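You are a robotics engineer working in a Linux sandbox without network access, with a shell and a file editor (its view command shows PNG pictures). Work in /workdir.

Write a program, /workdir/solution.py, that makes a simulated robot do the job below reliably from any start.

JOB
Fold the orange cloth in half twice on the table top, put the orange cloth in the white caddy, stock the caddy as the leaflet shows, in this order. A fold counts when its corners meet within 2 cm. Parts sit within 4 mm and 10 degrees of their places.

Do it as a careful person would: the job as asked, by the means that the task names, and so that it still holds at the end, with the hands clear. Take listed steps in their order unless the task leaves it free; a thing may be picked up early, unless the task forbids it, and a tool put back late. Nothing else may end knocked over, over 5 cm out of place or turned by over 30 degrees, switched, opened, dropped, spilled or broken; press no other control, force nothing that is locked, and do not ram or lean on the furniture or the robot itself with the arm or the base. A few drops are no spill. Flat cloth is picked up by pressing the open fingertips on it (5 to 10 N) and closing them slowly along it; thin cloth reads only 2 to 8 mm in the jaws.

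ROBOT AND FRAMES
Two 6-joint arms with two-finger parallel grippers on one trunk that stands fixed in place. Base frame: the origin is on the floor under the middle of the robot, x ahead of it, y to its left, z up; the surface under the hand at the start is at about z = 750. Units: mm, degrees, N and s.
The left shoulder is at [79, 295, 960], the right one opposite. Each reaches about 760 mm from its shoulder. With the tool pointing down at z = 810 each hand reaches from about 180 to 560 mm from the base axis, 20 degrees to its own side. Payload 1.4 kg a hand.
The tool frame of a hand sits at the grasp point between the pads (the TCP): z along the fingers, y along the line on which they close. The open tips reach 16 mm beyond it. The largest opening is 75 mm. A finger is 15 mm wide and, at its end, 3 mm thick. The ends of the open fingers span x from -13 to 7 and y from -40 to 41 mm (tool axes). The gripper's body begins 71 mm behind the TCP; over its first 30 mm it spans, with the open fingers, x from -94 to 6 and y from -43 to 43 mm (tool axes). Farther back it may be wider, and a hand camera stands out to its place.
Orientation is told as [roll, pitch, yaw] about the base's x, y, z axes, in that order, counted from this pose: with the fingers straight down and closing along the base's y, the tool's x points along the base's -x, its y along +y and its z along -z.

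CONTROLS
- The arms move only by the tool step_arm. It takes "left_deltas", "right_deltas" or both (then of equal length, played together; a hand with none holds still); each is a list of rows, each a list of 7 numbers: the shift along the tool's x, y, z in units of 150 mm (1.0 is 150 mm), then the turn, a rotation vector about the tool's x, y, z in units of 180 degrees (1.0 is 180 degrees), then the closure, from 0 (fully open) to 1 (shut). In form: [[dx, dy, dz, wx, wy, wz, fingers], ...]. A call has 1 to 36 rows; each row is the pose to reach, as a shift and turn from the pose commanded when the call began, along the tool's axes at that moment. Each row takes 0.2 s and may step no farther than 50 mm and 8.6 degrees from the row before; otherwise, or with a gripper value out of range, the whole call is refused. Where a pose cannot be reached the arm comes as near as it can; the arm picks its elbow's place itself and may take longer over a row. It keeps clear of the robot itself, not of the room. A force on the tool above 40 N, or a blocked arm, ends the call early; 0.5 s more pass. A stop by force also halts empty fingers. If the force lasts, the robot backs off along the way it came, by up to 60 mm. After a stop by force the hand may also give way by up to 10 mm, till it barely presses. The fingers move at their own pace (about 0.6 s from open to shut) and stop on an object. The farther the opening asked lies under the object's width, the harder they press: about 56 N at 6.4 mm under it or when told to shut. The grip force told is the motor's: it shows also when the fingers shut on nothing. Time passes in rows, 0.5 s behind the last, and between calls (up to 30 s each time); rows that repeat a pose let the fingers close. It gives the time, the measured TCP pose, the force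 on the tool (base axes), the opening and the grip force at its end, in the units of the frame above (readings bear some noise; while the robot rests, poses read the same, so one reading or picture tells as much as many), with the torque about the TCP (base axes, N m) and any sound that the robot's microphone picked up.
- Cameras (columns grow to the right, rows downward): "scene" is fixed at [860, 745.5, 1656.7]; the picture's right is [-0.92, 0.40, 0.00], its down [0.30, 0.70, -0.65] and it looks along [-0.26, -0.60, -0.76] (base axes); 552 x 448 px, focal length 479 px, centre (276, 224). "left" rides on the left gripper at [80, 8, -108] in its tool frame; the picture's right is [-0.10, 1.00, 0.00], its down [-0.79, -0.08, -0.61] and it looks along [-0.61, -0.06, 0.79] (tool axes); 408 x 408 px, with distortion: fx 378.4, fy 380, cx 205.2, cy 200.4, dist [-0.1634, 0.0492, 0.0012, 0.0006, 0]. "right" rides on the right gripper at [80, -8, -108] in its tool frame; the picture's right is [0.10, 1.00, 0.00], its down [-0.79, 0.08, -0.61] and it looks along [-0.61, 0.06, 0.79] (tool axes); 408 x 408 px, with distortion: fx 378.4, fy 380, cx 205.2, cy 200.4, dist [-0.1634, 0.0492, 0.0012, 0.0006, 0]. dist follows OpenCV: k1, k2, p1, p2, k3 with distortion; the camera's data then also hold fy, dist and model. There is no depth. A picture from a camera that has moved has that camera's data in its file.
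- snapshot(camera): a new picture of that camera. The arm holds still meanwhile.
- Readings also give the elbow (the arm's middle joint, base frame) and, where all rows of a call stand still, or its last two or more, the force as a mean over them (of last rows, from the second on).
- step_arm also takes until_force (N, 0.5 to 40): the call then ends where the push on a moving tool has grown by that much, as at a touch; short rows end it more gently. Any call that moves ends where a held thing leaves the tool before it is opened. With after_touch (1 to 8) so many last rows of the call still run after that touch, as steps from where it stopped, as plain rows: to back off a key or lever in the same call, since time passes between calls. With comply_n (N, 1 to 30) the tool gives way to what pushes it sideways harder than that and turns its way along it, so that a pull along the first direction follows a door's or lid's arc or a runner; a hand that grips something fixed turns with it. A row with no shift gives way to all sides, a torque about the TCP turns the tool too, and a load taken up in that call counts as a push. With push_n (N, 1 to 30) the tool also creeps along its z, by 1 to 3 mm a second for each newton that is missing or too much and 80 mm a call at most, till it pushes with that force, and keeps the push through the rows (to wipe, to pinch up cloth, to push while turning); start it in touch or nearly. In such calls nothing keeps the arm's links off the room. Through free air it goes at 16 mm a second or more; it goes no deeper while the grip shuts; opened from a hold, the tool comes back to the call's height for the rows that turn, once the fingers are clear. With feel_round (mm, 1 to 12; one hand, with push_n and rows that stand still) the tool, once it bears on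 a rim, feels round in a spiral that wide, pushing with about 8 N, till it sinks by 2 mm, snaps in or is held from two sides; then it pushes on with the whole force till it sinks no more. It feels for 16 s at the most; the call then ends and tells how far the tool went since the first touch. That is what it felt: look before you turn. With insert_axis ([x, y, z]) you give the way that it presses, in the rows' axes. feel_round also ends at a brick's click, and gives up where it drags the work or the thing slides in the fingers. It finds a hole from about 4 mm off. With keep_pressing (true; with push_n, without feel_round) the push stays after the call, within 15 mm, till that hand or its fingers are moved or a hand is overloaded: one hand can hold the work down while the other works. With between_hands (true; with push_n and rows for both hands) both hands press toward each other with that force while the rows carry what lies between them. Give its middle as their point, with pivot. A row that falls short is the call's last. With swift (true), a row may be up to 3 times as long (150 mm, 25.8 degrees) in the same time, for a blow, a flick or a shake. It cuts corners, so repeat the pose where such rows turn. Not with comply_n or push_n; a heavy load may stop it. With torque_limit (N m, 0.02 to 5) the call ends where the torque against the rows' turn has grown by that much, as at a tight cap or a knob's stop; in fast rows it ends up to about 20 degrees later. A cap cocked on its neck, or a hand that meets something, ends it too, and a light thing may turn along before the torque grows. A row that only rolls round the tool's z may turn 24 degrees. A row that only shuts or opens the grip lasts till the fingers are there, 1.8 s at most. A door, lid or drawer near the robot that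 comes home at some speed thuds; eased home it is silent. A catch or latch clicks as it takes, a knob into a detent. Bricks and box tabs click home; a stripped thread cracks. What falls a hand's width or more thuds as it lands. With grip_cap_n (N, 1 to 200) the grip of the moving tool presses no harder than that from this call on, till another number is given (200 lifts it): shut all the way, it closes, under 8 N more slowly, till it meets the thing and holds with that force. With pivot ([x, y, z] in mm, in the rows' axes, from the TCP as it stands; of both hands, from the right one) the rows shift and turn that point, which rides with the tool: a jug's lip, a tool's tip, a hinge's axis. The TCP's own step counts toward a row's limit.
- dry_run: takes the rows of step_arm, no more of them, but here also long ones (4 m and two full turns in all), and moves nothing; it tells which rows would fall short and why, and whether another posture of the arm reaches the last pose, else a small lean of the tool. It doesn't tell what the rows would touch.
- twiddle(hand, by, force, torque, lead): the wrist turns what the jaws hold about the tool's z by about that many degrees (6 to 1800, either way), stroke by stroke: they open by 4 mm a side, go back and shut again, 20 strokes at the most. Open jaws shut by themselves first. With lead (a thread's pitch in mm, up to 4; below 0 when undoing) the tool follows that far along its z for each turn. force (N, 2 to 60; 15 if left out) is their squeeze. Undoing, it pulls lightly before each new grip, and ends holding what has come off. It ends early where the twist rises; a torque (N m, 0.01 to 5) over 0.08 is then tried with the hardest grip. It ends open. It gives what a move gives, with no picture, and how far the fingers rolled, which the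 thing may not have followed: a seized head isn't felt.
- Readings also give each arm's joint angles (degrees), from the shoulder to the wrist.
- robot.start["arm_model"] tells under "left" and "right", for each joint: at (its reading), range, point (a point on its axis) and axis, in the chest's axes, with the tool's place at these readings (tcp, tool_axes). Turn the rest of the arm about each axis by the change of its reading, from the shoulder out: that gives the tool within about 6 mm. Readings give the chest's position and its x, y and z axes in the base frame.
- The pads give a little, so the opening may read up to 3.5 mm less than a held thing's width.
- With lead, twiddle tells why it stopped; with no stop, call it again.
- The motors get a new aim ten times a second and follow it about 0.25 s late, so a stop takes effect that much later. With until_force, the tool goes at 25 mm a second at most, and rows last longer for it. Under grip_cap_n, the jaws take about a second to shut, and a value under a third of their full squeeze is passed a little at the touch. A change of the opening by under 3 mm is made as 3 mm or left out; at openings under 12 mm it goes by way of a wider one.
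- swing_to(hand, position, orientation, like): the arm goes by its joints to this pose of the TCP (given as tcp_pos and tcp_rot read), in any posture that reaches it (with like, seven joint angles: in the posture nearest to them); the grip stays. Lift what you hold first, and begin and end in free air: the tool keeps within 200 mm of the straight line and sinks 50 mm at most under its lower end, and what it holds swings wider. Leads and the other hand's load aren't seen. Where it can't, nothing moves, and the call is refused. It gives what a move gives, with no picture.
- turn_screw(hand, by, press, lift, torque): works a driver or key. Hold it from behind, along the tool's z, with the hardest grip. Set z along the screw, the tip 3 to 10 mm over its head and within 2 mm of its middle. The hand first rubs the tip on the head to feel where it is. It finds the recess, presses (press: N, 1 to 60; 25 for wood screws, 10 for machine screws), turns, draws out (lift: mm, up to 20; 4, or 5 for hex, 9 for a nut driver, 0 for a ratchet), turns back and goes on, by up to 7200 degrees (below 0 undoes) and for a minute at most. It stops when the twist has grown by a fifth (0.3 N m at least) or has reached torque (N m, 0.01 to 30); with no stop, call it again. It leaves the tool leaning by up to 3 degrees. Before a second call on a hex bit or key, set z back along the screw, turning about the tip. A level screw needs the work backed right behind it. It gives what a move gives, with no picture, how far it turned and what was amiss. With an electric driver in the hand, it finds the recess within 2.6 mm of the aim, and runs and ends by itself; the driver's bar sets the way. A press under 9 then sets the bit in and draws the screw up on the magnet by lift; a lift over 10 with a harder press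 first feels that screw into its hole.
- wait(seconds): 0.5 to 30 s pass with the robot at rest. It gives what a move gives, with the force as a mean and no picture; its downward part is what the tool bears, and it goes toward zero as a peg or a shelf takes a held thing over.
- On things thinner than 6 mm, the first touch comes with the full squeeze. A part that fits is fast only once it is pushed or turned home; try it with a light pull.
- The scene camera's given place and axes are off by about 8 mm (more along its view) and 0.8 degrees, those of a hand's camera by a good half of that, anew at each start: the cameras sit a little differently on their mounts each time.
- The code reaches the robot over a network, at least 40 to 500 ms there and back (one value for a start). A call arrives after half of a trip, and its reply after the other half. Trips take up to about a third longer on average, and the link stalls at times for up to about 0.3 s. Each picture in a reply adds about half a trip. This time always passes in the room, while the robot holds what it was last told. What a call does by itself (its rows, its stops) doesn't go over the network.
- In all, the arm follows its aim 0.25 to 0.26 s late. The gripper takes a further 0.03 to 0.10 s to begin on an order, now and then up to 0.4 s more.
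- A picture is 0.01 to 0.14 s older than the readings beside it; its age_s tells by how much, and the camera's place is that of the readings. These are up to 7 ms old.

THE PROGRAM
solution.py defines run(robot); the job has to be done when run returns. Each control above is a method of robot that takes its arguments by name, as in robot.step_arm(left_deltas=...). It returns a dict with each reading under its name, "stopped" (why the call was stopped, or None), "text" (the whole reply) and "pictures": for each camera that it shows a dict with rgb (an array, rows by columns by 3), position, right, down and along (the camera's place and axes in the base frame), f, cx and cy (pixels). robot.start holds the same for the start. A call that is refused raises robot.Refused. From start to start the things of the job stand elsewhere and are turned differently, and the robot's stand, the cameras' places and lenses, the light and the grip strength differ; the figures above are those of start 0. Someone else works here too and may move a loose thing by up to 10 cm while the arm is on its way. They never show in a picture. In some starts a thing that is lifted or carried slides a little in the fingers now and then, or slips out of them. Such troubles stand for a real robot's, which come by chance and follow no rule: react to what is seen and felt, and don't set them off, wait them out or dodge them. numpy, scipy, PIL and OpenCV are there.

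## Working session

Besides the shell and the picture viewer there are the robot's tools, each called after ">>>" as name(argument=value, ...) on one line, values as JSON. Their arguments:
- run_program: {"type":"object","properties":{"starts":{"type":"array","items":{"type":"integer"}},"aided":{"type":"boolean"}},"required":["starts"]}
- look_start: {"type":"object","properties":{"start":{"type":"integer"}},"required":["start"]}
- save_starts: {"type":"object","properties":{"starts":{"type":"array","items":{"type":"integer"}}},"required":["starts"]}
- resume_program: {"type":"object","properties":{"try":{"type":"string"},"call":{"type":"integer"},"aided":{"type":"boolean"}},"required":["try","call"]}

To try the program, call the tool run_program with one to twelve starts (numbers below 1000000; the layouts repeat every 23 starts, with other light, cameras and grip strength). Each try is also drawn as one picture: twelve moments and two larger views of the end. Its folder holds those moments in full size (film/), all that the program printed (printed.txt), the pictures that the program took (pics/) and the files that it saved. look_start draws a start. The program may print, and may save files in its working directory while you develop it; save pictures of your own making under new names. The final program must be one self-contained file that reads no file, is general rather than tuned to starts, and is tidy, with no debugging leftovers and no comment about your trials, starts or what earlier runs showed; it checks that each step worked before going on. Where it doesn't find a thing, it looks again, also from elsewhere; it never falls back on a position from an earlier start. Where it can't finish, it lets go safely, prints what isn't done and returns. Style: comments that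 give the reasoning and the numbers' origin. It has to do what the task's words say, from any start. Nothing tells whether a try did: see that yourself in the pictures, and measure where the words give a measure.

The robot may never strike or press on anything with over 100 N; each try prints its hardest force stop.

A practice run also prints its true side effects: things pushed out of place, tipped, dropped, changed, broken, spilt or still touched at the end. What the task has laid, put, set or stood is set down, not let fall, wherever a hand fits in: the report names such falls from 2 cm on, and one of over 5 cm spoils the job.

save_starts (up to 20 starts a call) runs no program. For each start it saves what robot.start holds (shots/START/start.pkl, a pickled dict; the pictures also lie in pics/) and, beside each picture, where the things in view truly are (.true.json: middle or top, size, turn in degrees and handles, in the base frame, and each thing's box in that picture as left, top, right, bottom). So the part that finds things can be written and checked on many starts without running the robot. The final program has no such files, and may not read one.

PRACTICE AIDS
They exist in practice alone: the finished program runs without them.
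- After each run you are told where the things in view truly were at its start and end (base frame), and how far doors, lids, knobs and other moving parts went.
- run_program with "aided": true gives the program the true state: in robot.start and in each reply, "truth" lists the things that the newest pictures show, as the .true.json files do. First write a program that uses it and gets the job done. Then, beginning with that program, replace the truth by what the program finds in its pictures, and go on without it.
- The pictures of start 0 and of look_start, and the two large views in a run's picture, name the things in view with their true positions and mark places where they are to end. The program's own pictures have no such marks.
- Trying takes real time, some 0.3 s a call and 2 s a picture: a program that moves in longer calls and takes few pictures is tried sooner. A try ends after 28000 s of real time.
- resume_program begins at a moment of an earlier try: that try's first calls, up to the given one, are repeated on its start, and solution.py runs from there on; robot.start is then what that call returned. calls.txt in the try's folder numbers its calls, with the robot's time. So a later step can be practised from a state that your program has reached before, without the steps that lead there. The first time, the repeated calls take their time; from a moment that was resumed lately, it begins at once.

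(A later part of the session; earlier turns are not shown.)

```bash
cd /workdir && ls && ls src exp tmp | head -120 && wc -l src/*
```

```text
an1.py
an10.py
an11.py
an2.py
an3.py
an4.py
an5.py
an6.py
an7.py
an8.py
an9.py
exp
fake.py
lay.py
mk.sh
mont.py
old
pics
runs
shots
show.py
solution.py
src
start0
t_caddy.py
t_survey.py
tab.py
tmp
zoom.py
exp:
base0.py
base1.py
c2.py
cl.py
common.py
dbg.py
e1.py
e10.py
e11.py
e12.py
e13.py
e14.py
e2.py
e3.py
e4.py
e5.py
e6.py
e7.py
e8.py
e9.py
v.py

src:
10_geometry.py
20_arm.py
25_shape.py
30_view.py
40_caddy.py
50_survey.py

tmp:
D.pkl
D2.pkl
S.pkl
a.png
b.png
c.png
edge.py
enh.py
feas.py
feas2.py
fk
kitpics.py
lib.py
parts.py
ph.py
sc.py
sol.py
stands.py
  167 src/10_geometry.py
  200 src/20_arm.py
  166 src/25_shape.py
  139 src/30_view.py
  117 src/40_caddy.py
  236 src/50_survey.py
 1025 total
```

```bash
cd /workdir && cat src/0* src/10* src/20*
```

```text
import copy

import cv2
import numpy as np
from scipy.optimize import least_squares
from scipy.spatial.transform import Rotation

# ------------------------------------------------------------------ geometry

TABLE_Z = 750.0
X, Y, Z = np.eye(3)
FINGERS_DOWN = np.diag([-1.0, 1.0, -1.0])    # the tool's axes at roll = pitch = yaw = 0


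def vec(*values):
    return np.array(values, float)


def norm(v):
    return np.linalg.norm(v, axis=-1)


def unit(v):
    return v / (norm(v)[..., None] + 1e-12)


def at_height(p, z):
    return vec(p[0], p[1], z)


def heading(v):
    return np.degrees(np.arctan2(v[..., 1], v[..., 0]))


def toward(deg):
    return about(Z, deg)[..., 0]


def wrap(deg, period=360.0):
    return (deg + period / 2) % period - period / 2


def grid(*ranges):
    """All combinations of the values, one per row."""
    return np.stack(np.meshgrid(*ranges, indexing="ij"), -1).reshape(-1, len(ranges)).astype(float)


def turn(rotvec):
    """Matrices of rotation vectors given in degrees."""
    rotvec = np.radians(np.asarray(rotvec, float))
    if rotvec.ndim == 1:
        return cv2.Rodrigues(rotvec)[0]
    return Rotation.from_rotvec(rotvec.reshape(-1, 3)).as_matrix().reshape(*rotvec.shape, 3)


def about(axis, deg):
    return turn(np.multiply.outer(deg, axis))


def turn_of(matrix):
    return Rotation.from_matrix(matrix).as_rotvec(degrees=True)


def tool(azimuth, tilt=0.0, roll=0.0):
    """Tool axes with the fingers leaning by `tilt` toward `azimuth`, rolled about their length."""
    return about(Z, azimuth) @ about(-Y, tilt) @ about(Z, roll) @ FINGERS_DOWN


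def from_rpy(rpy):
    return Rotation.from_euler("xyz", rpy, degrees=True).as_matrix() @ FINGERS_DOWN


def to_rpy(axes):
    return Rotation.from_matrix(axes @ FINGERS_DOWN).as_euler("xyz", degrees=True)


# A pose is (place, axes). Most functions here also take many poses at once, as a pair of arrays.

def compose(a, b):
    return a[0] + (a[1] @ b[0][..., None])[..., 0], a[1] @ b[1]


def relative(a, b):
    """Pose b as seen from pose a."""
    return (b[0] - a[0]) @ a[1], a[1].T @ b[1]


def carried(pose, points):
    """Where points are that ride with a pose."""
    return pose[0] + points @ pose[1].T


def shifted(pose, shift):
    return pose[0] + shift, pose[1]


def nudged(pose, change):
    """A pose shifted by change[:3] and turned by change[3:], both in the axes it is told in."""
    return pose[0] + change[:3], turn(change[3:]) @ pose[1]


def stacked(poses):
    return tuple(map(np.array, zip(*poses)))


def chosen(poses, index):
    return poses[0][index], poses[1][index]


def blend(a, b, share):
    """The pose at `share` of the straight way from pose a to pose b."""
    return a[0] + share * (b[0] - a[0]), a[1] @ turn(share * turn_of(a[1].T @ b[1]))


def apart(a, b):
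    """Distance in mm and angle in degrees between two poses."""
    return norm(a[0] - b[0]), np.degrees(np.arccos(np.clip(((a[1] * b[1]).sum() - 1) / 2, -1, 1)))


def jacobian(function, x, step=1e-3):
    here = function(x)
    return here, np.stack([(function(x + step * e) - here) / step for e in np.eye(len(x))], -1)


# The arm in closed form, with the lengths and ranges of robot.start["arm_model"]: a turret, three
# pitch joints in one upright plane, then a swing and a roll of the wrist.
TURRET = {"left": vec(60, 300, 960), "right": vec(60, -300, 960)}
SHOULDER_OUT, UPPER_ARM, FOREARM, WRIST_LINK, FOREARM_BEND = 20.0, 264.0, 252.2, 74.0, 13.76
WRIST_IN_TOOL = vec(-44, 0, -166.3)
# The elbow's lower bound keeps 10 degrees from the stretched arm, where it cannot be steered.
JOINT_LOW = vec(-140, -88, FOREARM_BEND + 10, -88, 2, -118)
JOINT_HIGH = vec(140, 118, 175, 88, 178, 118)


def links(q):
    """Unit vectors along the upper arm, the forearm and the wrist's link."""
    pitch = np.radians(np.cumsum(q[..., 1:4], -1) - vec(0, FOREARM_BEND, 0))[..., None]
    return np.sin(pitch) * toward(q[..., 0])[..., None, :] + np.cos(pitch) * Z


def forward(side, q):
    wrist = TURRET[side] + SHOULDER_OUT * toward(q[..., 0]) + vec(UPPER_ARM, FOREARM, WRIST_LINK) @ links(q)
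    axes = about(Z, q[..., 0]) @ about(Y, q[..., 1:4].sum(-1)) @ about(X, q[..., 4] - 90) @ about(Z, q[..., 5])
    return wrist - axes @ WRIST_IN_TOOL, axes


def inverse(side, pose):
    """Joint angles for a pose, elbow up. Beyond reach, the elbow's angle runs on below its bound."""
    wrist = pose[0] + pose[1] @ WRIST_IN_TOOL - TURRET[side]
    azimuth = heading(wrist)
    m = about(Z, -azimuth) @ pose[1]
    pitch = np.arctan2(m[..., 0, 2], m[..., 2, 2]) % (2 * np.pi)
    out = norm(wrist[..., :2]) - SHOULDER_OUT - WRIST_LINK * np.sin(pitch)
    up = wrist[..., 2] - WRIST_LINK * np.cos(pitch)
    c = (out ** 2 + up ** 2 - UPPER_ARM ** 2 - FOREARM ** 2) / (2 * UPPER_ARM * FOREARM)
    bend = np.where(c < 1, np.arccos(np.clip(c, -1, 1)), 1 - c)
    shoulder = np.arctan2(out, up) - np.arctan2(FOREARM * np.sin(bend), UPPER_ARM + FOREARM * np.cos(bend))
    shoulder, elbow = np.degrees(shoulder), np.degrees(bend) + FOREARM_BEND
    swing = 90 - np.degrees(np.arcsin(np.clip(m[..., 1, 2], -1, 1)))
    roll = np.degrees(np.arctan2(m[..., 1, 0], m[..., 1, 1]))
    return np.stack([azimuth, shoulder, elbow, np.degrees(pitch) - shoulder - elbow, swing, roll], -1)


def joint_room(q):
    """Degrees left to each joint's nearer limit."""
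    return np.minimum(q - JOINT_LOW, JOINT_HIGH - q)


# ------------------------------------------------------------------ moving the arms

class Trouble(Exception):
    """A step that cannot be carried out as planned."""


FULL_GAP = 75.0
ROW_MM, ROW_DEG, MAX_ROWS = 48.0, 8.3, 36    # just inside the limits of step_arm
# Friction lets each joint trail its command by about this many degrees. These are first guesses:
# every free move refines them.
JOINT_PLAY = vec(0.42, 1.1, 0.95, 0.9, 0.85, 0.85)
JOINT_GIVE = vec(0.5, 0.5, 0.42, 2.2, 3.5, 3.5)    # degrees per N m, from pressing on the table
# The gears' slack: a link stays this far behind its motor (measured with the hand cameras).
BACKLASH = vec(0.2, 0.07, 0.05, 0.05, 0.1, 0.1)
# Why the tool is not where it is read, each with its usual size: zero errors of the six joints
# (degrees), shift (mm) and turn of the tool, shift and turn of the arm's foot.
FLAW_SIZES = np.r_[0.6, [1.2] * 5, [2.5] * 3, 0.5, 0.5, 1.2, [2.0] * 3, [0.3] * 3]
FLAW_GROUPS = [6, 9, 12, 15]


def flawed(side, q, flaws):
    joint, tool_shift, tool_turn, base_shift, base_turn = np.split(flaws, FLAW_GROUPS)
    place, axes = forward(side, q + joint)
    foot = turn(base_turn)
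    return TURRET[side] + base_shift + (place + axes @ tool_shift - TURRET[side]) @ foot.T, foot @ axes @ turn(tool_turn)


def sample(ways, speed):
    """One pose per 0.2 s row along straight pieces through equally many poses per way, easing in and out."""
    spans = np.max([[max(mm / (0.2 * speed), deg / np.clip(0.06 * speed, 3, 7), 1e-3)
                     for mm, deg in map(apart, way[:-1], way[1:])] for way in ways], 0)
    marks = np.r_[0, np.cumsum(spans)]
    steps = np.r_[0.5, np.ones(int(np.ceil(marks[-1] - 1.3))), 0.55, 0.25] if marks[-1] > 1.3 else np.ones(2)
    where = np.interp(np.cumsum(steps) / steps.sum() * marks[-1], marks, np.arange(len(marks)))
    index = np.minimum(where.astype(int), len(marks) - 2)
    return [[blend(way[i], way[i + 1], w - i) for i, w in zip(index, where)] for way in ways]


class Arm:
    """One arm. Poses given to it and taken from it are true ones, not the motors' readings."""

    def __init__(self, robot, side):
        self.robot, self.side = robot, side
        self.flaws = np.zeros(len(FLAW_SIZES))
        self.opening = FULL_GAP
        self.load = np.zeros((0, 4))    # what the hand holds, as balls in tool axes
        # Per joint: the middle and the half width of its play, their covariance, and the side of
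        # the play (-1 to 1) that the command is on.
        self.play = np.c_[np.zeros(6), JOINT_PLAY]
        self.play_cov = np.tile(np.diag([0.05, 0.03]), (6, 1, 1))
        self.lead = np.zeros(6)
        self.take(robot.start)
        self.command = self.reading

    def take(self, reply):
        def get(name):
            return reply[f"{self.side}_{name}"]
        self.reading = vec(*get("tcp_pos")), from_rpy(get("tcp_rot"))
        self.force, self.gap = vec(*get("wrist_force")), get("finger_gap")

    @property
    def q(self):
        return inverse(self.side, self.reading)

    @property
    def pose(self):
        return flawed(self.side, self.q - BACKLASH * self.lead, self.flaws)

    def joints(self, pose):
        """The motor angles that truly give this pose."""
        joint, tool_shift, tool_turn, base_shift, base_turn = np.split(self.flaws, FLAW_GROUPS)
        back = turn(-base_turn)
        axes = back @ pose[1] @ turn(-tool_turn)
        place = TURRET[self.side] + (pose[0] - TURRET[self.side] - base_shift) @ back.T - axes @ tool_shift
        return inverse(self.side, (place, axes)) - joint

    def bearing(self, point):
        return heading(point - TURRET[self.side])

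    def commands(self, path):
        """The poses to command so that the joints, trailing by their play, follow the path."""
        middle, half = self.play.T
        self.lead = np.clip((inverse(self.side, self.command) - self.q - middle) / half, -1, 1)
        before, aims = self.q - BACKLASH * self.lead, []
        for pose, q in zip(path, self.joints(stacked(path))):
            if joint_room(q).min() < -4:
                raise Trouble(f"the {self.side} arm cannot reach {pose[0].round()}")
            self.lead = np.clip(self.lead + (q - before) / 0.1, -1, 1)
            aims.append(q + middle + self.lead * (half + BACKLASH))
            before = q
        return list(zip(*forward(self.side, np.array(aims))))

    def learn(self, q_before):
        """Kalman step: a joint that has just moved freely trails by one half of its play."""
        trail = inverse(self.side, self.command) - self.q
        travel = abs(self.q - q_before)
        self.play_cov += np.eye(2) * 0.003 * min(1 + travel.max() / 8, 4)
        for j in np.flatnonzero((travel > 0.2) & (abs(self.lead) > 0.99)):
            h = vec(1, self.lead[j])
            # Stick and slip scatter it by 0.2 degrees; after a fast move the joint is still creeping.
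            noise = 0.04 + (travel[j] / 25) ** 2
            gain = self.play_cov[j] @ h / (h @ self.play_cov[j] @ h + noise)
            self.play[j] += gain * (trail[j] - h @ self.play[j])
            self.play_cov[j] -= np.outer(gain, h @ self.play_cov[j])
        self.play[:, 1] = np.clip(self.play[:, 1], 0.4 * JOINT_PLAY, 2 * JOINT_PLAY)

    def row(self, command, opening):
        place, axes = self.command
        return np.r_[axes.T @ (command[0] - place) / 150, turn_of(axes.T @ command[1]) / 180,
                     1 - opening / FULL_GAP].tolist()

    def move(self, *poses, speed=200, opening=None, free=True, **options):
        """Goes through the poses at `speed` mm/s. Returns why it was stopped, or None."""
        if opening is not None:
            self.opening = opening
        return glide({self: poses}, speed, free, **options)

    def arc(self, start, goal):
        """Poses on the way on which every joint turns evenly; it stays within reach if its ends do."""
        a, b = self.joints(start), self.joints(goal)
        return list(zip(*flawed(self.side, np.linspace(a, b, int(abs(b - a).max() / 5) + 2)[1:], self.flaws)))

    def settle(self, pose, within=1.0, tries=2):
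        for _ in range(tries):
            mm, deg = apart(self.pose, pose)
            if mm < within and deg < 0.6 * within:
                break
            self.move(pose, speed=60)

    def leaning(self, pose, point, force):
        """The pose to aim at so that the hand, held at `pose`, pushes with `force` at `point` (tool axes).
        Aiming straight into the table instead would make the soft wrist skid."""
        q = self.joints(pose)

        def place(q):
            return carried(flawed(self.side, q, self.flaws), point)

        torques = force @ jacobian(place, q)[1] * np.degrees(1e-3)
        return flawed(self.side, np.clip(q + JOINT_GIVE * torques, JOINT_LOW, JOINT_HIGH), self.flaws)

    def swing(self, pose):
        """A move by the joints. Its aim is absolute, so it also makes the command known exactly."""
        q_before, q = self.q, self.joints(pose)
        self.lead = np.sign(q - q_before)
        command = forward(self.side, q + self.play[:, 0] + self.lead * self.play[:, 1])
        self.take(self.robot.swing_to(hand=self.side, position=command[0].tolist(),
                                      orientation=to_rpy(command[1]).tolist()))
        self.command = command
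        self.learn(q_before)


def drive(paths, free=True, **options):
    """Plays equally long paths, given by arm. Returns why they were stopped, or None."""
    arms = list(paths)
    q_before = [arm.q for arm in arms]
    rows = [tuple(arm.command for arm in arms)]
    for goal in zip(*[arm.commands(paths[arm]) for arm in arms]):
        last = rows[-1]
        n = int(max(max(mm / ROW_MM, deg / ROW_DEG) for mm, deg in map(apart, last, goal))) + 1
        rows += [tuple(blend(a, b, k / n) for a, b in zip(last, goal)) for k in range(1, n + 1)]
    for first in range(1, len(rows), MAX_ROWS):
        part = rows[first:first + MAX_ROWS]
        deltas = {arm.side + "_deltas": [arm.row(r[i], arm.opening) for r in part] for i, arm in enumerate(arms)}
        reply = arms[0].robot.step_arm(**deltas, **options)
        stopped = reply["stopped"] or ("out of reach" if "out of reach" in reply["text"] else None)
        for i, arm in enumerate(arms):
            arm.take(reply)
            arm.command = part[-1][i]
            if stopped and "measured one" in stopped:
                arm.command = arm.reading
            elif stopped:
                # The command then rests on the rows' way, level with the tool.
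                way = [r[i] for r in rows[first - 1:first + MAX_ROWS]]
                way = [blend(a, b, s) for a, b in zip(way[:-1], way[1:]) for s in np.linspace(0, 1, 12)]
                arm.command = min(way, key=lambda pose: np.dot(apart(pose, arm.reading), (1, 0.3)))
                arm.play_cov[:, 0, 0] += 0.3
        if stopped:
            return stopped
    if free:
        for arm, q in zip(arms, q_before):
            arm.learn(q)
    return None


def glide(ways, speed, free=True, **options):
    """Takes each arm through its poses, all in step."""
    return drive(dict(zip(ways, sample([[arm.pose, *way] for arm, way in ways.items()], speed))), free, **options)


def grip(openings, **options):
    """Plays a row for each opening, given by arm, and leaves the arms' commands as they are."""
    deltas = {arm.side + "_deltas": [arm.row(arm.command, o) for o in rows] for arm, rows in openings.items()}
    reply = next(iter(openings)).robot.step_arm(**deltas, **options)
    for arm, rows in openings.items():
        arm.take(reply)
        arm.opening = rows[-1]
        if reply["stopped"]:
            arm.command, arm.opening = arm.reading, np.clip(arm.gap, 0, FULL_GAP)
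    return reply["stopped"]cat: 'src/0*': No such file or directory
```

```bash
cd /workdir && cat src/25* src/30*
```

```text
# ------------------------------------------------------------------ keeping clear

# The hand as balls (x, y, z, radius) in tool axes, after pictures of it. For a finger, y counts
# outward from its pad.
FINGER_BALLS = np.array([(x, out, z, r) for z, out, r, xs in (
    (13, 1.5, 3, (-2, 4)), (0, 2, 4, (-13, -4, 4)), (-15, 3, 5, (-22, -9, 4)), (-32, 5, 7, (-32, -14, 4)),
    (-50, 9, 10, (-55, -35, -15, 3)), (-61, 12, 12, (-92, -72, -50, -25, 0))) for x in xs], float)
BODY_BALLS = np.array([*[(x, y, -78, 16) for x in (-80, -44, -8) for y in (-30, 0, 30)],
                       *[(-44, 0, z, 31) for z in (-105, -135, -165, -185)], (-82, 0, -100, 25),
                       *[(x, 0, -108, 8) for x in (0, 20, 40, 60)], (80, 0, -108, 24)], float)
TIP_BALLS = 10    # so many of the first balls are the fingers' ends
FINGERTIPS = vec(2, 0, 16)
SIGHT = unit(vec(-0.42, 0, 0.91))    # tool axes: the middle of what the camera sees past the open fingers
# Where a hand waits: drawn back to its own side, out of the other's way and of the scene camera's view.
PARKED = {"left": (vec(230, 470, 1000), tool(20, 20)), "right": (vec(230, -470, 1000), tool(-20, 20))}


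def body(arm, pose, gap):
    """The hand, its load and the forearm as balls in the base frame."""
    finger = FINGER_BALLS + vec(0, gap / 2, 0, 0)
    hand = np.vstack([np.stack([finger, finger * vec(1, -1, 1, 1)], 1).reshape(-1, 4), BODY_BALLS, arm.load])
    # Back from the wrist: one ball on its link and six along the forearm.
    back = np.array([(0, 0, 0.6 * WRIST_LINK), *[(0, s, WRIST_LINK) for s in range(0, 260, 50)]])
    forearm = (pose[0] + pose[1] @ WRIST_IN_TOOL)[..., None, :] - back @ links(inverse(arm.side, pose))
    centres = np.concatenate([pose[0][..., None, :] + hand[:, :3] @ pose[1].swapaxes(-1, -2), forearm], -2)
    radii = np.broadcast_to(np.r_[hand[:, 3], [40] * len(back)], centres.shape[:-1])
    return np.concatenate([centres, radii[..., None]], -1)


def clearance(balls, others):
    """For each ball, the air between it and the nearest of the others."""
    a, b = balls[..., :3], others[..., :3]
    squares = (a * a).sum(-1)[..., None] + (b * b).sum(-1)[..., None, :] - 2 * a @ b.swapaxes(-1, -2)
    return (np.sqrt(np.maximum(squares, 0)) - others[..., None, :, 3]).min(-1) - balls[..., 3]


def box(pose, xs, ys, zs):
    """A box over these ranges in a pose's frame, as its middle's pose and its half sizes."""
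    low, high = np.array([xs, ys, zs], float).T
    return (carried(pose, (low + high) / 2), pose[1]), (high - low) / 2


def off_box(balls, pose, half):
    beyond = abs((balls[..., :3] - pose[0]) @ pose[1]) - half
    return norm(np.maximum(beyond, 0)) + np.minimum(beyond.max(-1), 0) - balls[..., 3]


def placed(point, axes, anchor=FINGERTIPS):
    """The pose with these axes that brings `anchor` (tool axes) to `point`."""
    place = point - (axes @ anchor[..., None])[..., 0]
    return place, np.broadcast_to(axes, (*place.shape, 3))


def fingertips(arm):
    return carried(arm.pose, FINGERTIPS)


class Room:
    """What the hands keep clear of, by name: boxes, and things made of balls. Its frame has its origin
    on the table's near edge, x along that edge to the right and y into the table."""

    def __init__(self, arms):
        self.arms, self.frame = arms, None
        base = np.zeros(3), np.eye(3)
        # The robot's beam and turrets reach as far as dry_run lets a hand come. Until the table has
        # been searched, the hands stay above bottle height.
        self.boxes = {"beam": [box(base, (-100, 170), (-440, 440), (755, 855))],
                      "unknown": [box(base, (0, 2000), (-2000, 2000), (0, TABLE_Z + 125))]}
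        self.things = {"turrets": np.array([(*place[:2], z, 75) for place in TURRET.values() for z in (880, 940)])}

    def at(self, x, y, z=0.0):
        return carried(self.frame, np.stack(np.broadcast_arrays(x, y, z), -1))

    def local(self, points):
        return (points - self.frame[0]) @ self.frame[1]

    def other(self, arm):
        return next(other for other in self.arms.values() if other is not arm)

    def air(self, balls, but=()):
        """For each ball of a hand, the air around it. The fingers' ends may touch the table."""
        gaps = [clearance(balls, np.vstack([thing for name, thing in self.things.items() if name not in but]))]
        for name, boxes in self.boxes.items():
            for one in boxes if name not in but else ():
                gaps.append(off_box(balls, *one))
                if name == "table":
                    gaps[-1] += 4    # its height is well known
                    gaps[-1][..., :TIP_BALLS] = 100
        return np.min(gaps, 0)

    def misfits(self, arm, pose, gap, but=(), margin=10):
        """By how much a pose comes too near to the joints' limits and to all that is not named in `but`."""
        balls, other = body(arm, pose, gap), self.other(arm)
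        out = [6 - joint_room(arm.joints(pose)), (margin - self.air(balls, but)) / 3]
        if other.side not in but:
            out.append(crowding(balls, body(other, other.pose, other.gap)))
        return np.maximum(np.concatenate(out, -1), 0)

    def strain(self, *args, **options):
        return (self.misfits(*args, **options) ** 2).sum(-1)

    def contrive(self, wishes, gap, like=None, but=()):
        """Turns each hand as little as need be about its fingertips, so that it is within reach and
        clear. A wish is (point, axes) by arm. Returns the poses by arm."""
        but = (*but, *(arm.side for arm in wishes))

        def poses(x):
            return {arm: placed(point, axes @ turn(x[..., 3 * i:3 * i + 3]))
                    for i, (arm, (point, axes)) in enumerate(wishes.items())}

        def misses(x):
            tried = poses(x)
            out = [x / 30, *[self.misfits(arm, pose, gap, but) for arm, pose in tried.items()]]
            if len(tried) == 2:
                out.append(crowding(*[body(arm, pose, gap) for arm, pose in tried.items()]))
            return np.concatenate(out, -1)

        def slope(step):
            tried = misses(start + step + 0.01 * np.eye(len(step) + 1, len(step), -1))
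            return (tried[1:] - tried[0]).T / 0.01

        start = np.concatenate([turn_of(axes.T @ like[arm][1]) if like else np.zeros(3)
                                for arm, (_, axes) in wishes.items()])
        fit = least_squares(lambda step: misses(start + step), 0 * start, slope, x_scale=10, ftol=1e-3, max_nfev=25)
        return poses(start + fit.x)

    def route(self, arm, goal, but=()):
        """The clearest of the ways that rise, go over by the joints and come down, and its strain."""
        start, gap = arm.pose, max(arm.gap, arm.opening)
        ends = self.strain(arm, stacked([start, goal]), gap, but, margin=18).max()    # no way avoids these
        best = (np.inf, None, None)
        for up, down in sorted(grid(*[(0, 45, 95, 150, 210)] * 2), key=sum):
            way = [*[shifted(start, h * Z) for h in np.arange(up, 0, -25)[::-1]],
                   *arm.arc(shifted(start, up * Z), shifted(goal, down * Z)),
                   *[shifted(goal, h * Z) for h in np.arange(0, down, 25)[::-1]]]
            over = len(np.arange(up, 0, -25)), len(way) - len(np.arange(0, down, 25))
            strains = self.strain(arm, stacked(way), gap, but, margin=18)
            # Going straight up or down beside a thing is safe at any distance, crossing is not.
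            strain = max(strains.max() - ends, 0) + strains[over[0]:over[1] - 1].sum()
            best = min(best, (strain + (up + down) / 150, strain, way), key=lambda option: option[0])
            if best[0] < (up + down) / 150 + 0.3:
                break
        return best[2], best[1]

    def travel(self, arm, goal, but=(), opening=None, speed=230):
        """Takes a hand through free air to a pose; an empty other hand that is in the way is parked."""
        other = self.other(arm)
        way, _ = self.route(arm, goal, (*but, other.side))
        if crowding(body(arm, stacked(way), arm.gap), body(other, other.pose, other.gap)).any():
            if other.opening > 0:
                self.park(other)
            way, _ = self.route(arm, goal, but)
        stopped = arm.move(*way, speed=speed, opening=opening)
        if stopped:
            raise Trouble(f"the {arm.side} hand was stopped on its way: {stopped}")

    def park(self, arm):
        if apart(arm.pose, PARKED[arm.side])[0] > 40:
            arm.move(*self.route(arm, PARKED[arm.side])[0], speed=230, opening=FULL_GAP)


def crowding(balls, others):
    """By how much two arms are too near. The robot's own check refuses moves from about 35 mm on."""
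    return np.maximum(50 - clearance(balls, others), 0) / 4

# ------------------------------------------------------------------ pictures

def pick(image, spots):
    """The image's values at fractional pixel places (..., 2); zero outside it."""
    flat = spots.reshape(-1, 2).astype(np.float32)
    sheet = np.vstack([flat, np.zeros((1000 - len(flat) % 1000, 2), np.float32)]).reshape(-1, 1000, 2)
    values = cv2.remap(image, sheet, None, cv2.INTER_LINEAR, borderMode=cv2.BORDER_CONSTANT)
    return values.reshape(-1, *image.shape[2:])[:len(flat)].reshape(*spots.shape[:-1], *image.shape[2:])


def slopes(image, blur):
    smooth = cv2.GaussianBlur(image, (0, 0), blur)
    return cv2.Sobel(smooth, -1, 1, 0) / 8, cv2.Sobel(smooth, -1, 0, 1) / 8


class View:
    """A picture, its lens and the pose of its camera (axes: right, down, along)."""

    def __init__(self, picture):
        self.rgb = np.asarray(picture["rgb"])
        # The root makes edges in dark and in bright parts count alike.
        self.tone = np.sqrt(self.rgb.astype(np.float32) + 4)
        self.size = vec(*self.rgb.shape[1::-1])
        self.focal = vec(picture["f"], picture.get("fy", picture["f"]))
        self.centre = vec(picture["cx"], picture["cy"])
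        self.dist = vec(*picture.get("dist", np.zeros(5)))
        self.pose = vec(*picture["position"]), np.array([picture[k] for k in ("right", "down", "along")], float).T
        self.clear = np.ones(self.rgb.shape[:2], np.float32)    # 0 where the hand is in the way

    def project(self, points, pose=None):
        place, axes = pose or self.pose
        p = (points - place) @ axes
        x, y = np.moveaxis(p[..., :2] / np.maximum(p[..., 2:], 1e-3), -1, 0)
        x, y = np.clip(x, -1.2, 1.2), np.clip(y, -1.2, 1.2)      # the lens model holds only near the picture
        k1, k2, p1, p2 = self.dist[:4]
        r2 = x * x + y * y
        gain = 1 + k1 * r2 + k2 * r2 * r2
        return np.stack([x * gain + 2 * p1 * x * y + p2 * (r2 + 2 * x * x),
                         y * gain + p1 * (r2 + 2 * y * y) + 2 * p2 * x * y], -1) * self.focal + self.centre

    def rays(self, spots):
        ideal = (np.asarray(spots, float).reshape(-1, 1, 2) - self.centre) / self.focal
        flat = cv2.undistortPoints(ideal, np.eye(3), self.dist)[:, 0]
        return unit(np.c_[flat, np.ones(len(flat))] @ self.pose[1].T)

    def on_level(self, spots, z):
        rays = self.rays(spots)
        return self.pose[0] + rays * ((z - self.pose[0][2]) / np.minimum(rays[:, 2], -0.02))[:, None]

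    def shows(self, spots):
        return pick(self.clear, spots) > 0.99

    def across(self, points, tangents, pose=None):
        """Where edge points lie in the picture, and the unit steps across their edges there."""
        spots = self.project(points, pose)
        along = unit(self.project(points + 0.1 * tangents, pose) - spots)
        return spots, np.c_[along[:, 1], -along[:, 0]]

    def edges(self, image, spots, steps, reach, strength):
        """The strongest edge within `reach` pixels of each spot, and a weight from 0 to 1 for it.
        `strength` rates the image's slope along the step; 1 stands for a clear edge."""
        offsets = np.arange(-reach - 0.5, reach + 0.51, 0.25)
        profile = pick(image, spots[:, None] + steps[:, None] * offsets[:, None])
        rating = strength(profile[:, 4:] - profile[:, :-4])
        best = rating.argmax(1)
        found = spots + steps * offsets[best + 2][:, None]
        inside = (best > 0) & (best < rating.shape[1] - 1) & self.shows(found - 2 * steps) & self.shows(found + 2 * steps)
        return found, np.clip(rating.max(1), 0, 1) * inside


def robust_fit(misses, x, scale, prior=None, rounds=4):
    """Gauss-Newton with Cauchy weights. Returns x, the last misses and the information matrix."""
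    for _ in range(rounds):
        miss, slope = jacobian(misses, x)
        weight = 1 / (1 + (miss / scale) ** 2)
        information = slope.T @ (slope * weight[:, None]) + 1e-6 * np.eye(len(x))
        pull = slope.T @ (weight * miss)
        if prior is not None:
            middle, spread = prior
            information, pull = information + np.diag(spread ** -2.0), pull + (x - middle) * spread ** -2.0
        x = x - np.linalg.solve(information, pull)
    return x, misses(x), information


# One finger's outline as the hand camera sees it, in tool axes; y counts outward from its pad.
FINGER_OUTLINE = vec((13, 17, -50), (9.5, 6, -14), (7, 2.7, 16), (7, 0, 16), (-4, 0, 16), (-18, 0, 0),
                     (-29.5, 0, -18), (-40.3, 0, -35))


def finger_outlines(gap):
    return [(FINGER_OUTLINE + gap / 2 * Y) * vec(1, side, 1) for side in (-1, 1)]


def stated_mount(robot, side):
    """The camera's pose in the tool frame as the robot states it."""
    tool_pose = vec(*robot.start[side + "_tcp_pos"]), from_rpy(robot.start[side + "_tcp_rot"])
    place, axes = relative(tool_pose, View(robot.start["pictures"][side]).pose)
    return place, Rotation.from_matrix(axes).as_matrix()


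def true_mount(views, mount):
    """The camera's pose in the tool frame, from the outline of the open fingers in its pictures."""
    points, tangents = [], []
    for outline in finger_outlines(FULL_GAP):
        for a, b, n, first in zip(outline[:-1], outline[1:], (8, 10, 1, 4, 5, 5, 5), (0.4, 0, 0, 0, 0, 0, 0)):
            points.append(a + (first + (1 - first) * (np.arange(n) + 0.5) / n)[:, None] * (b - a))
            tangents.append(np.tile(unit(b - a), (n, 1)))
    points, tangents = np.vstack(points), np.vstack(tangents)
    lens, axes = views[0], mount[1]
    steps = lens.across(points, tangents, mount)[1]
    # The mount may be off by 12 mm sideways and twice that along the view: try a grid first.
    shifts = grid(range(-12, 13), range(-12, 13), range(-24, 25, 2)) @ axes.T
    tried = lens.project(points - shifts[:, None], mount)
    score = 0
    for view in views[:3]:
        du, dv = slopes(view.tone, 2.0)
        score += np.minimum(norm(pick(du, tried) * steps[:, :1] + pick(dv, tried) * steps[:, 1:]), 0.5).sum(1)
    x = np.r_[shifts[score.argmax()], 0, 0, 0]
    images = [cv2.GaussianBlur(view.tone, (0, 0), 0.9) for view in views]
    for reach in (4, 2.5, 2):
        spots, steps = lens.across(points, tangents, nudged(mount, x))
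        found, weight = map(np.array, zip(*[lens.edges(image, spots, steps, reach, lambda d: norm(d) / 0.6)
                                            for image in images]))
        x = robust_fit(lambda x: (((lens.project(points, nudged(mount, x)) - found) * steps).sum(-1) * weight).ravel(),
                       x, 0.7, (np.zeros(6), np.r_[[20] * 3, [0.3 / np.sqrt(len(views))] * 3]))[0]
    return nudged(mount, x)


def hide_hand(view, mount, gap):
    """Marks the fingers and the gripper's body as not clear."""
    hidden = np.zeros(view.clear.shape, np.uint8)
    for outline, side in zip(finger_outlines(gap), (-1, 1)):
        ring = np.vstack([(13, side * (gap / 2 + 24), -66), outline, (-58, side * gap / 2, -62), (13, side * gap / 2, -66)])
        ring = np.vstack([np.linspace(a, b, 5) for a, b in zip(ring[:-1], ring[1:])])
        cv2.fillPoly(hidden, [view.project(ring, mount).round().astype(np.int32)], 1)
    hidden[int(view.project(vec(8, 0, -60), mount)[1]) - 10:] = 1
    view.clear = 1 - cv2.dilate(hidden, np.ones((7, 7))).astype(np.float32)
```

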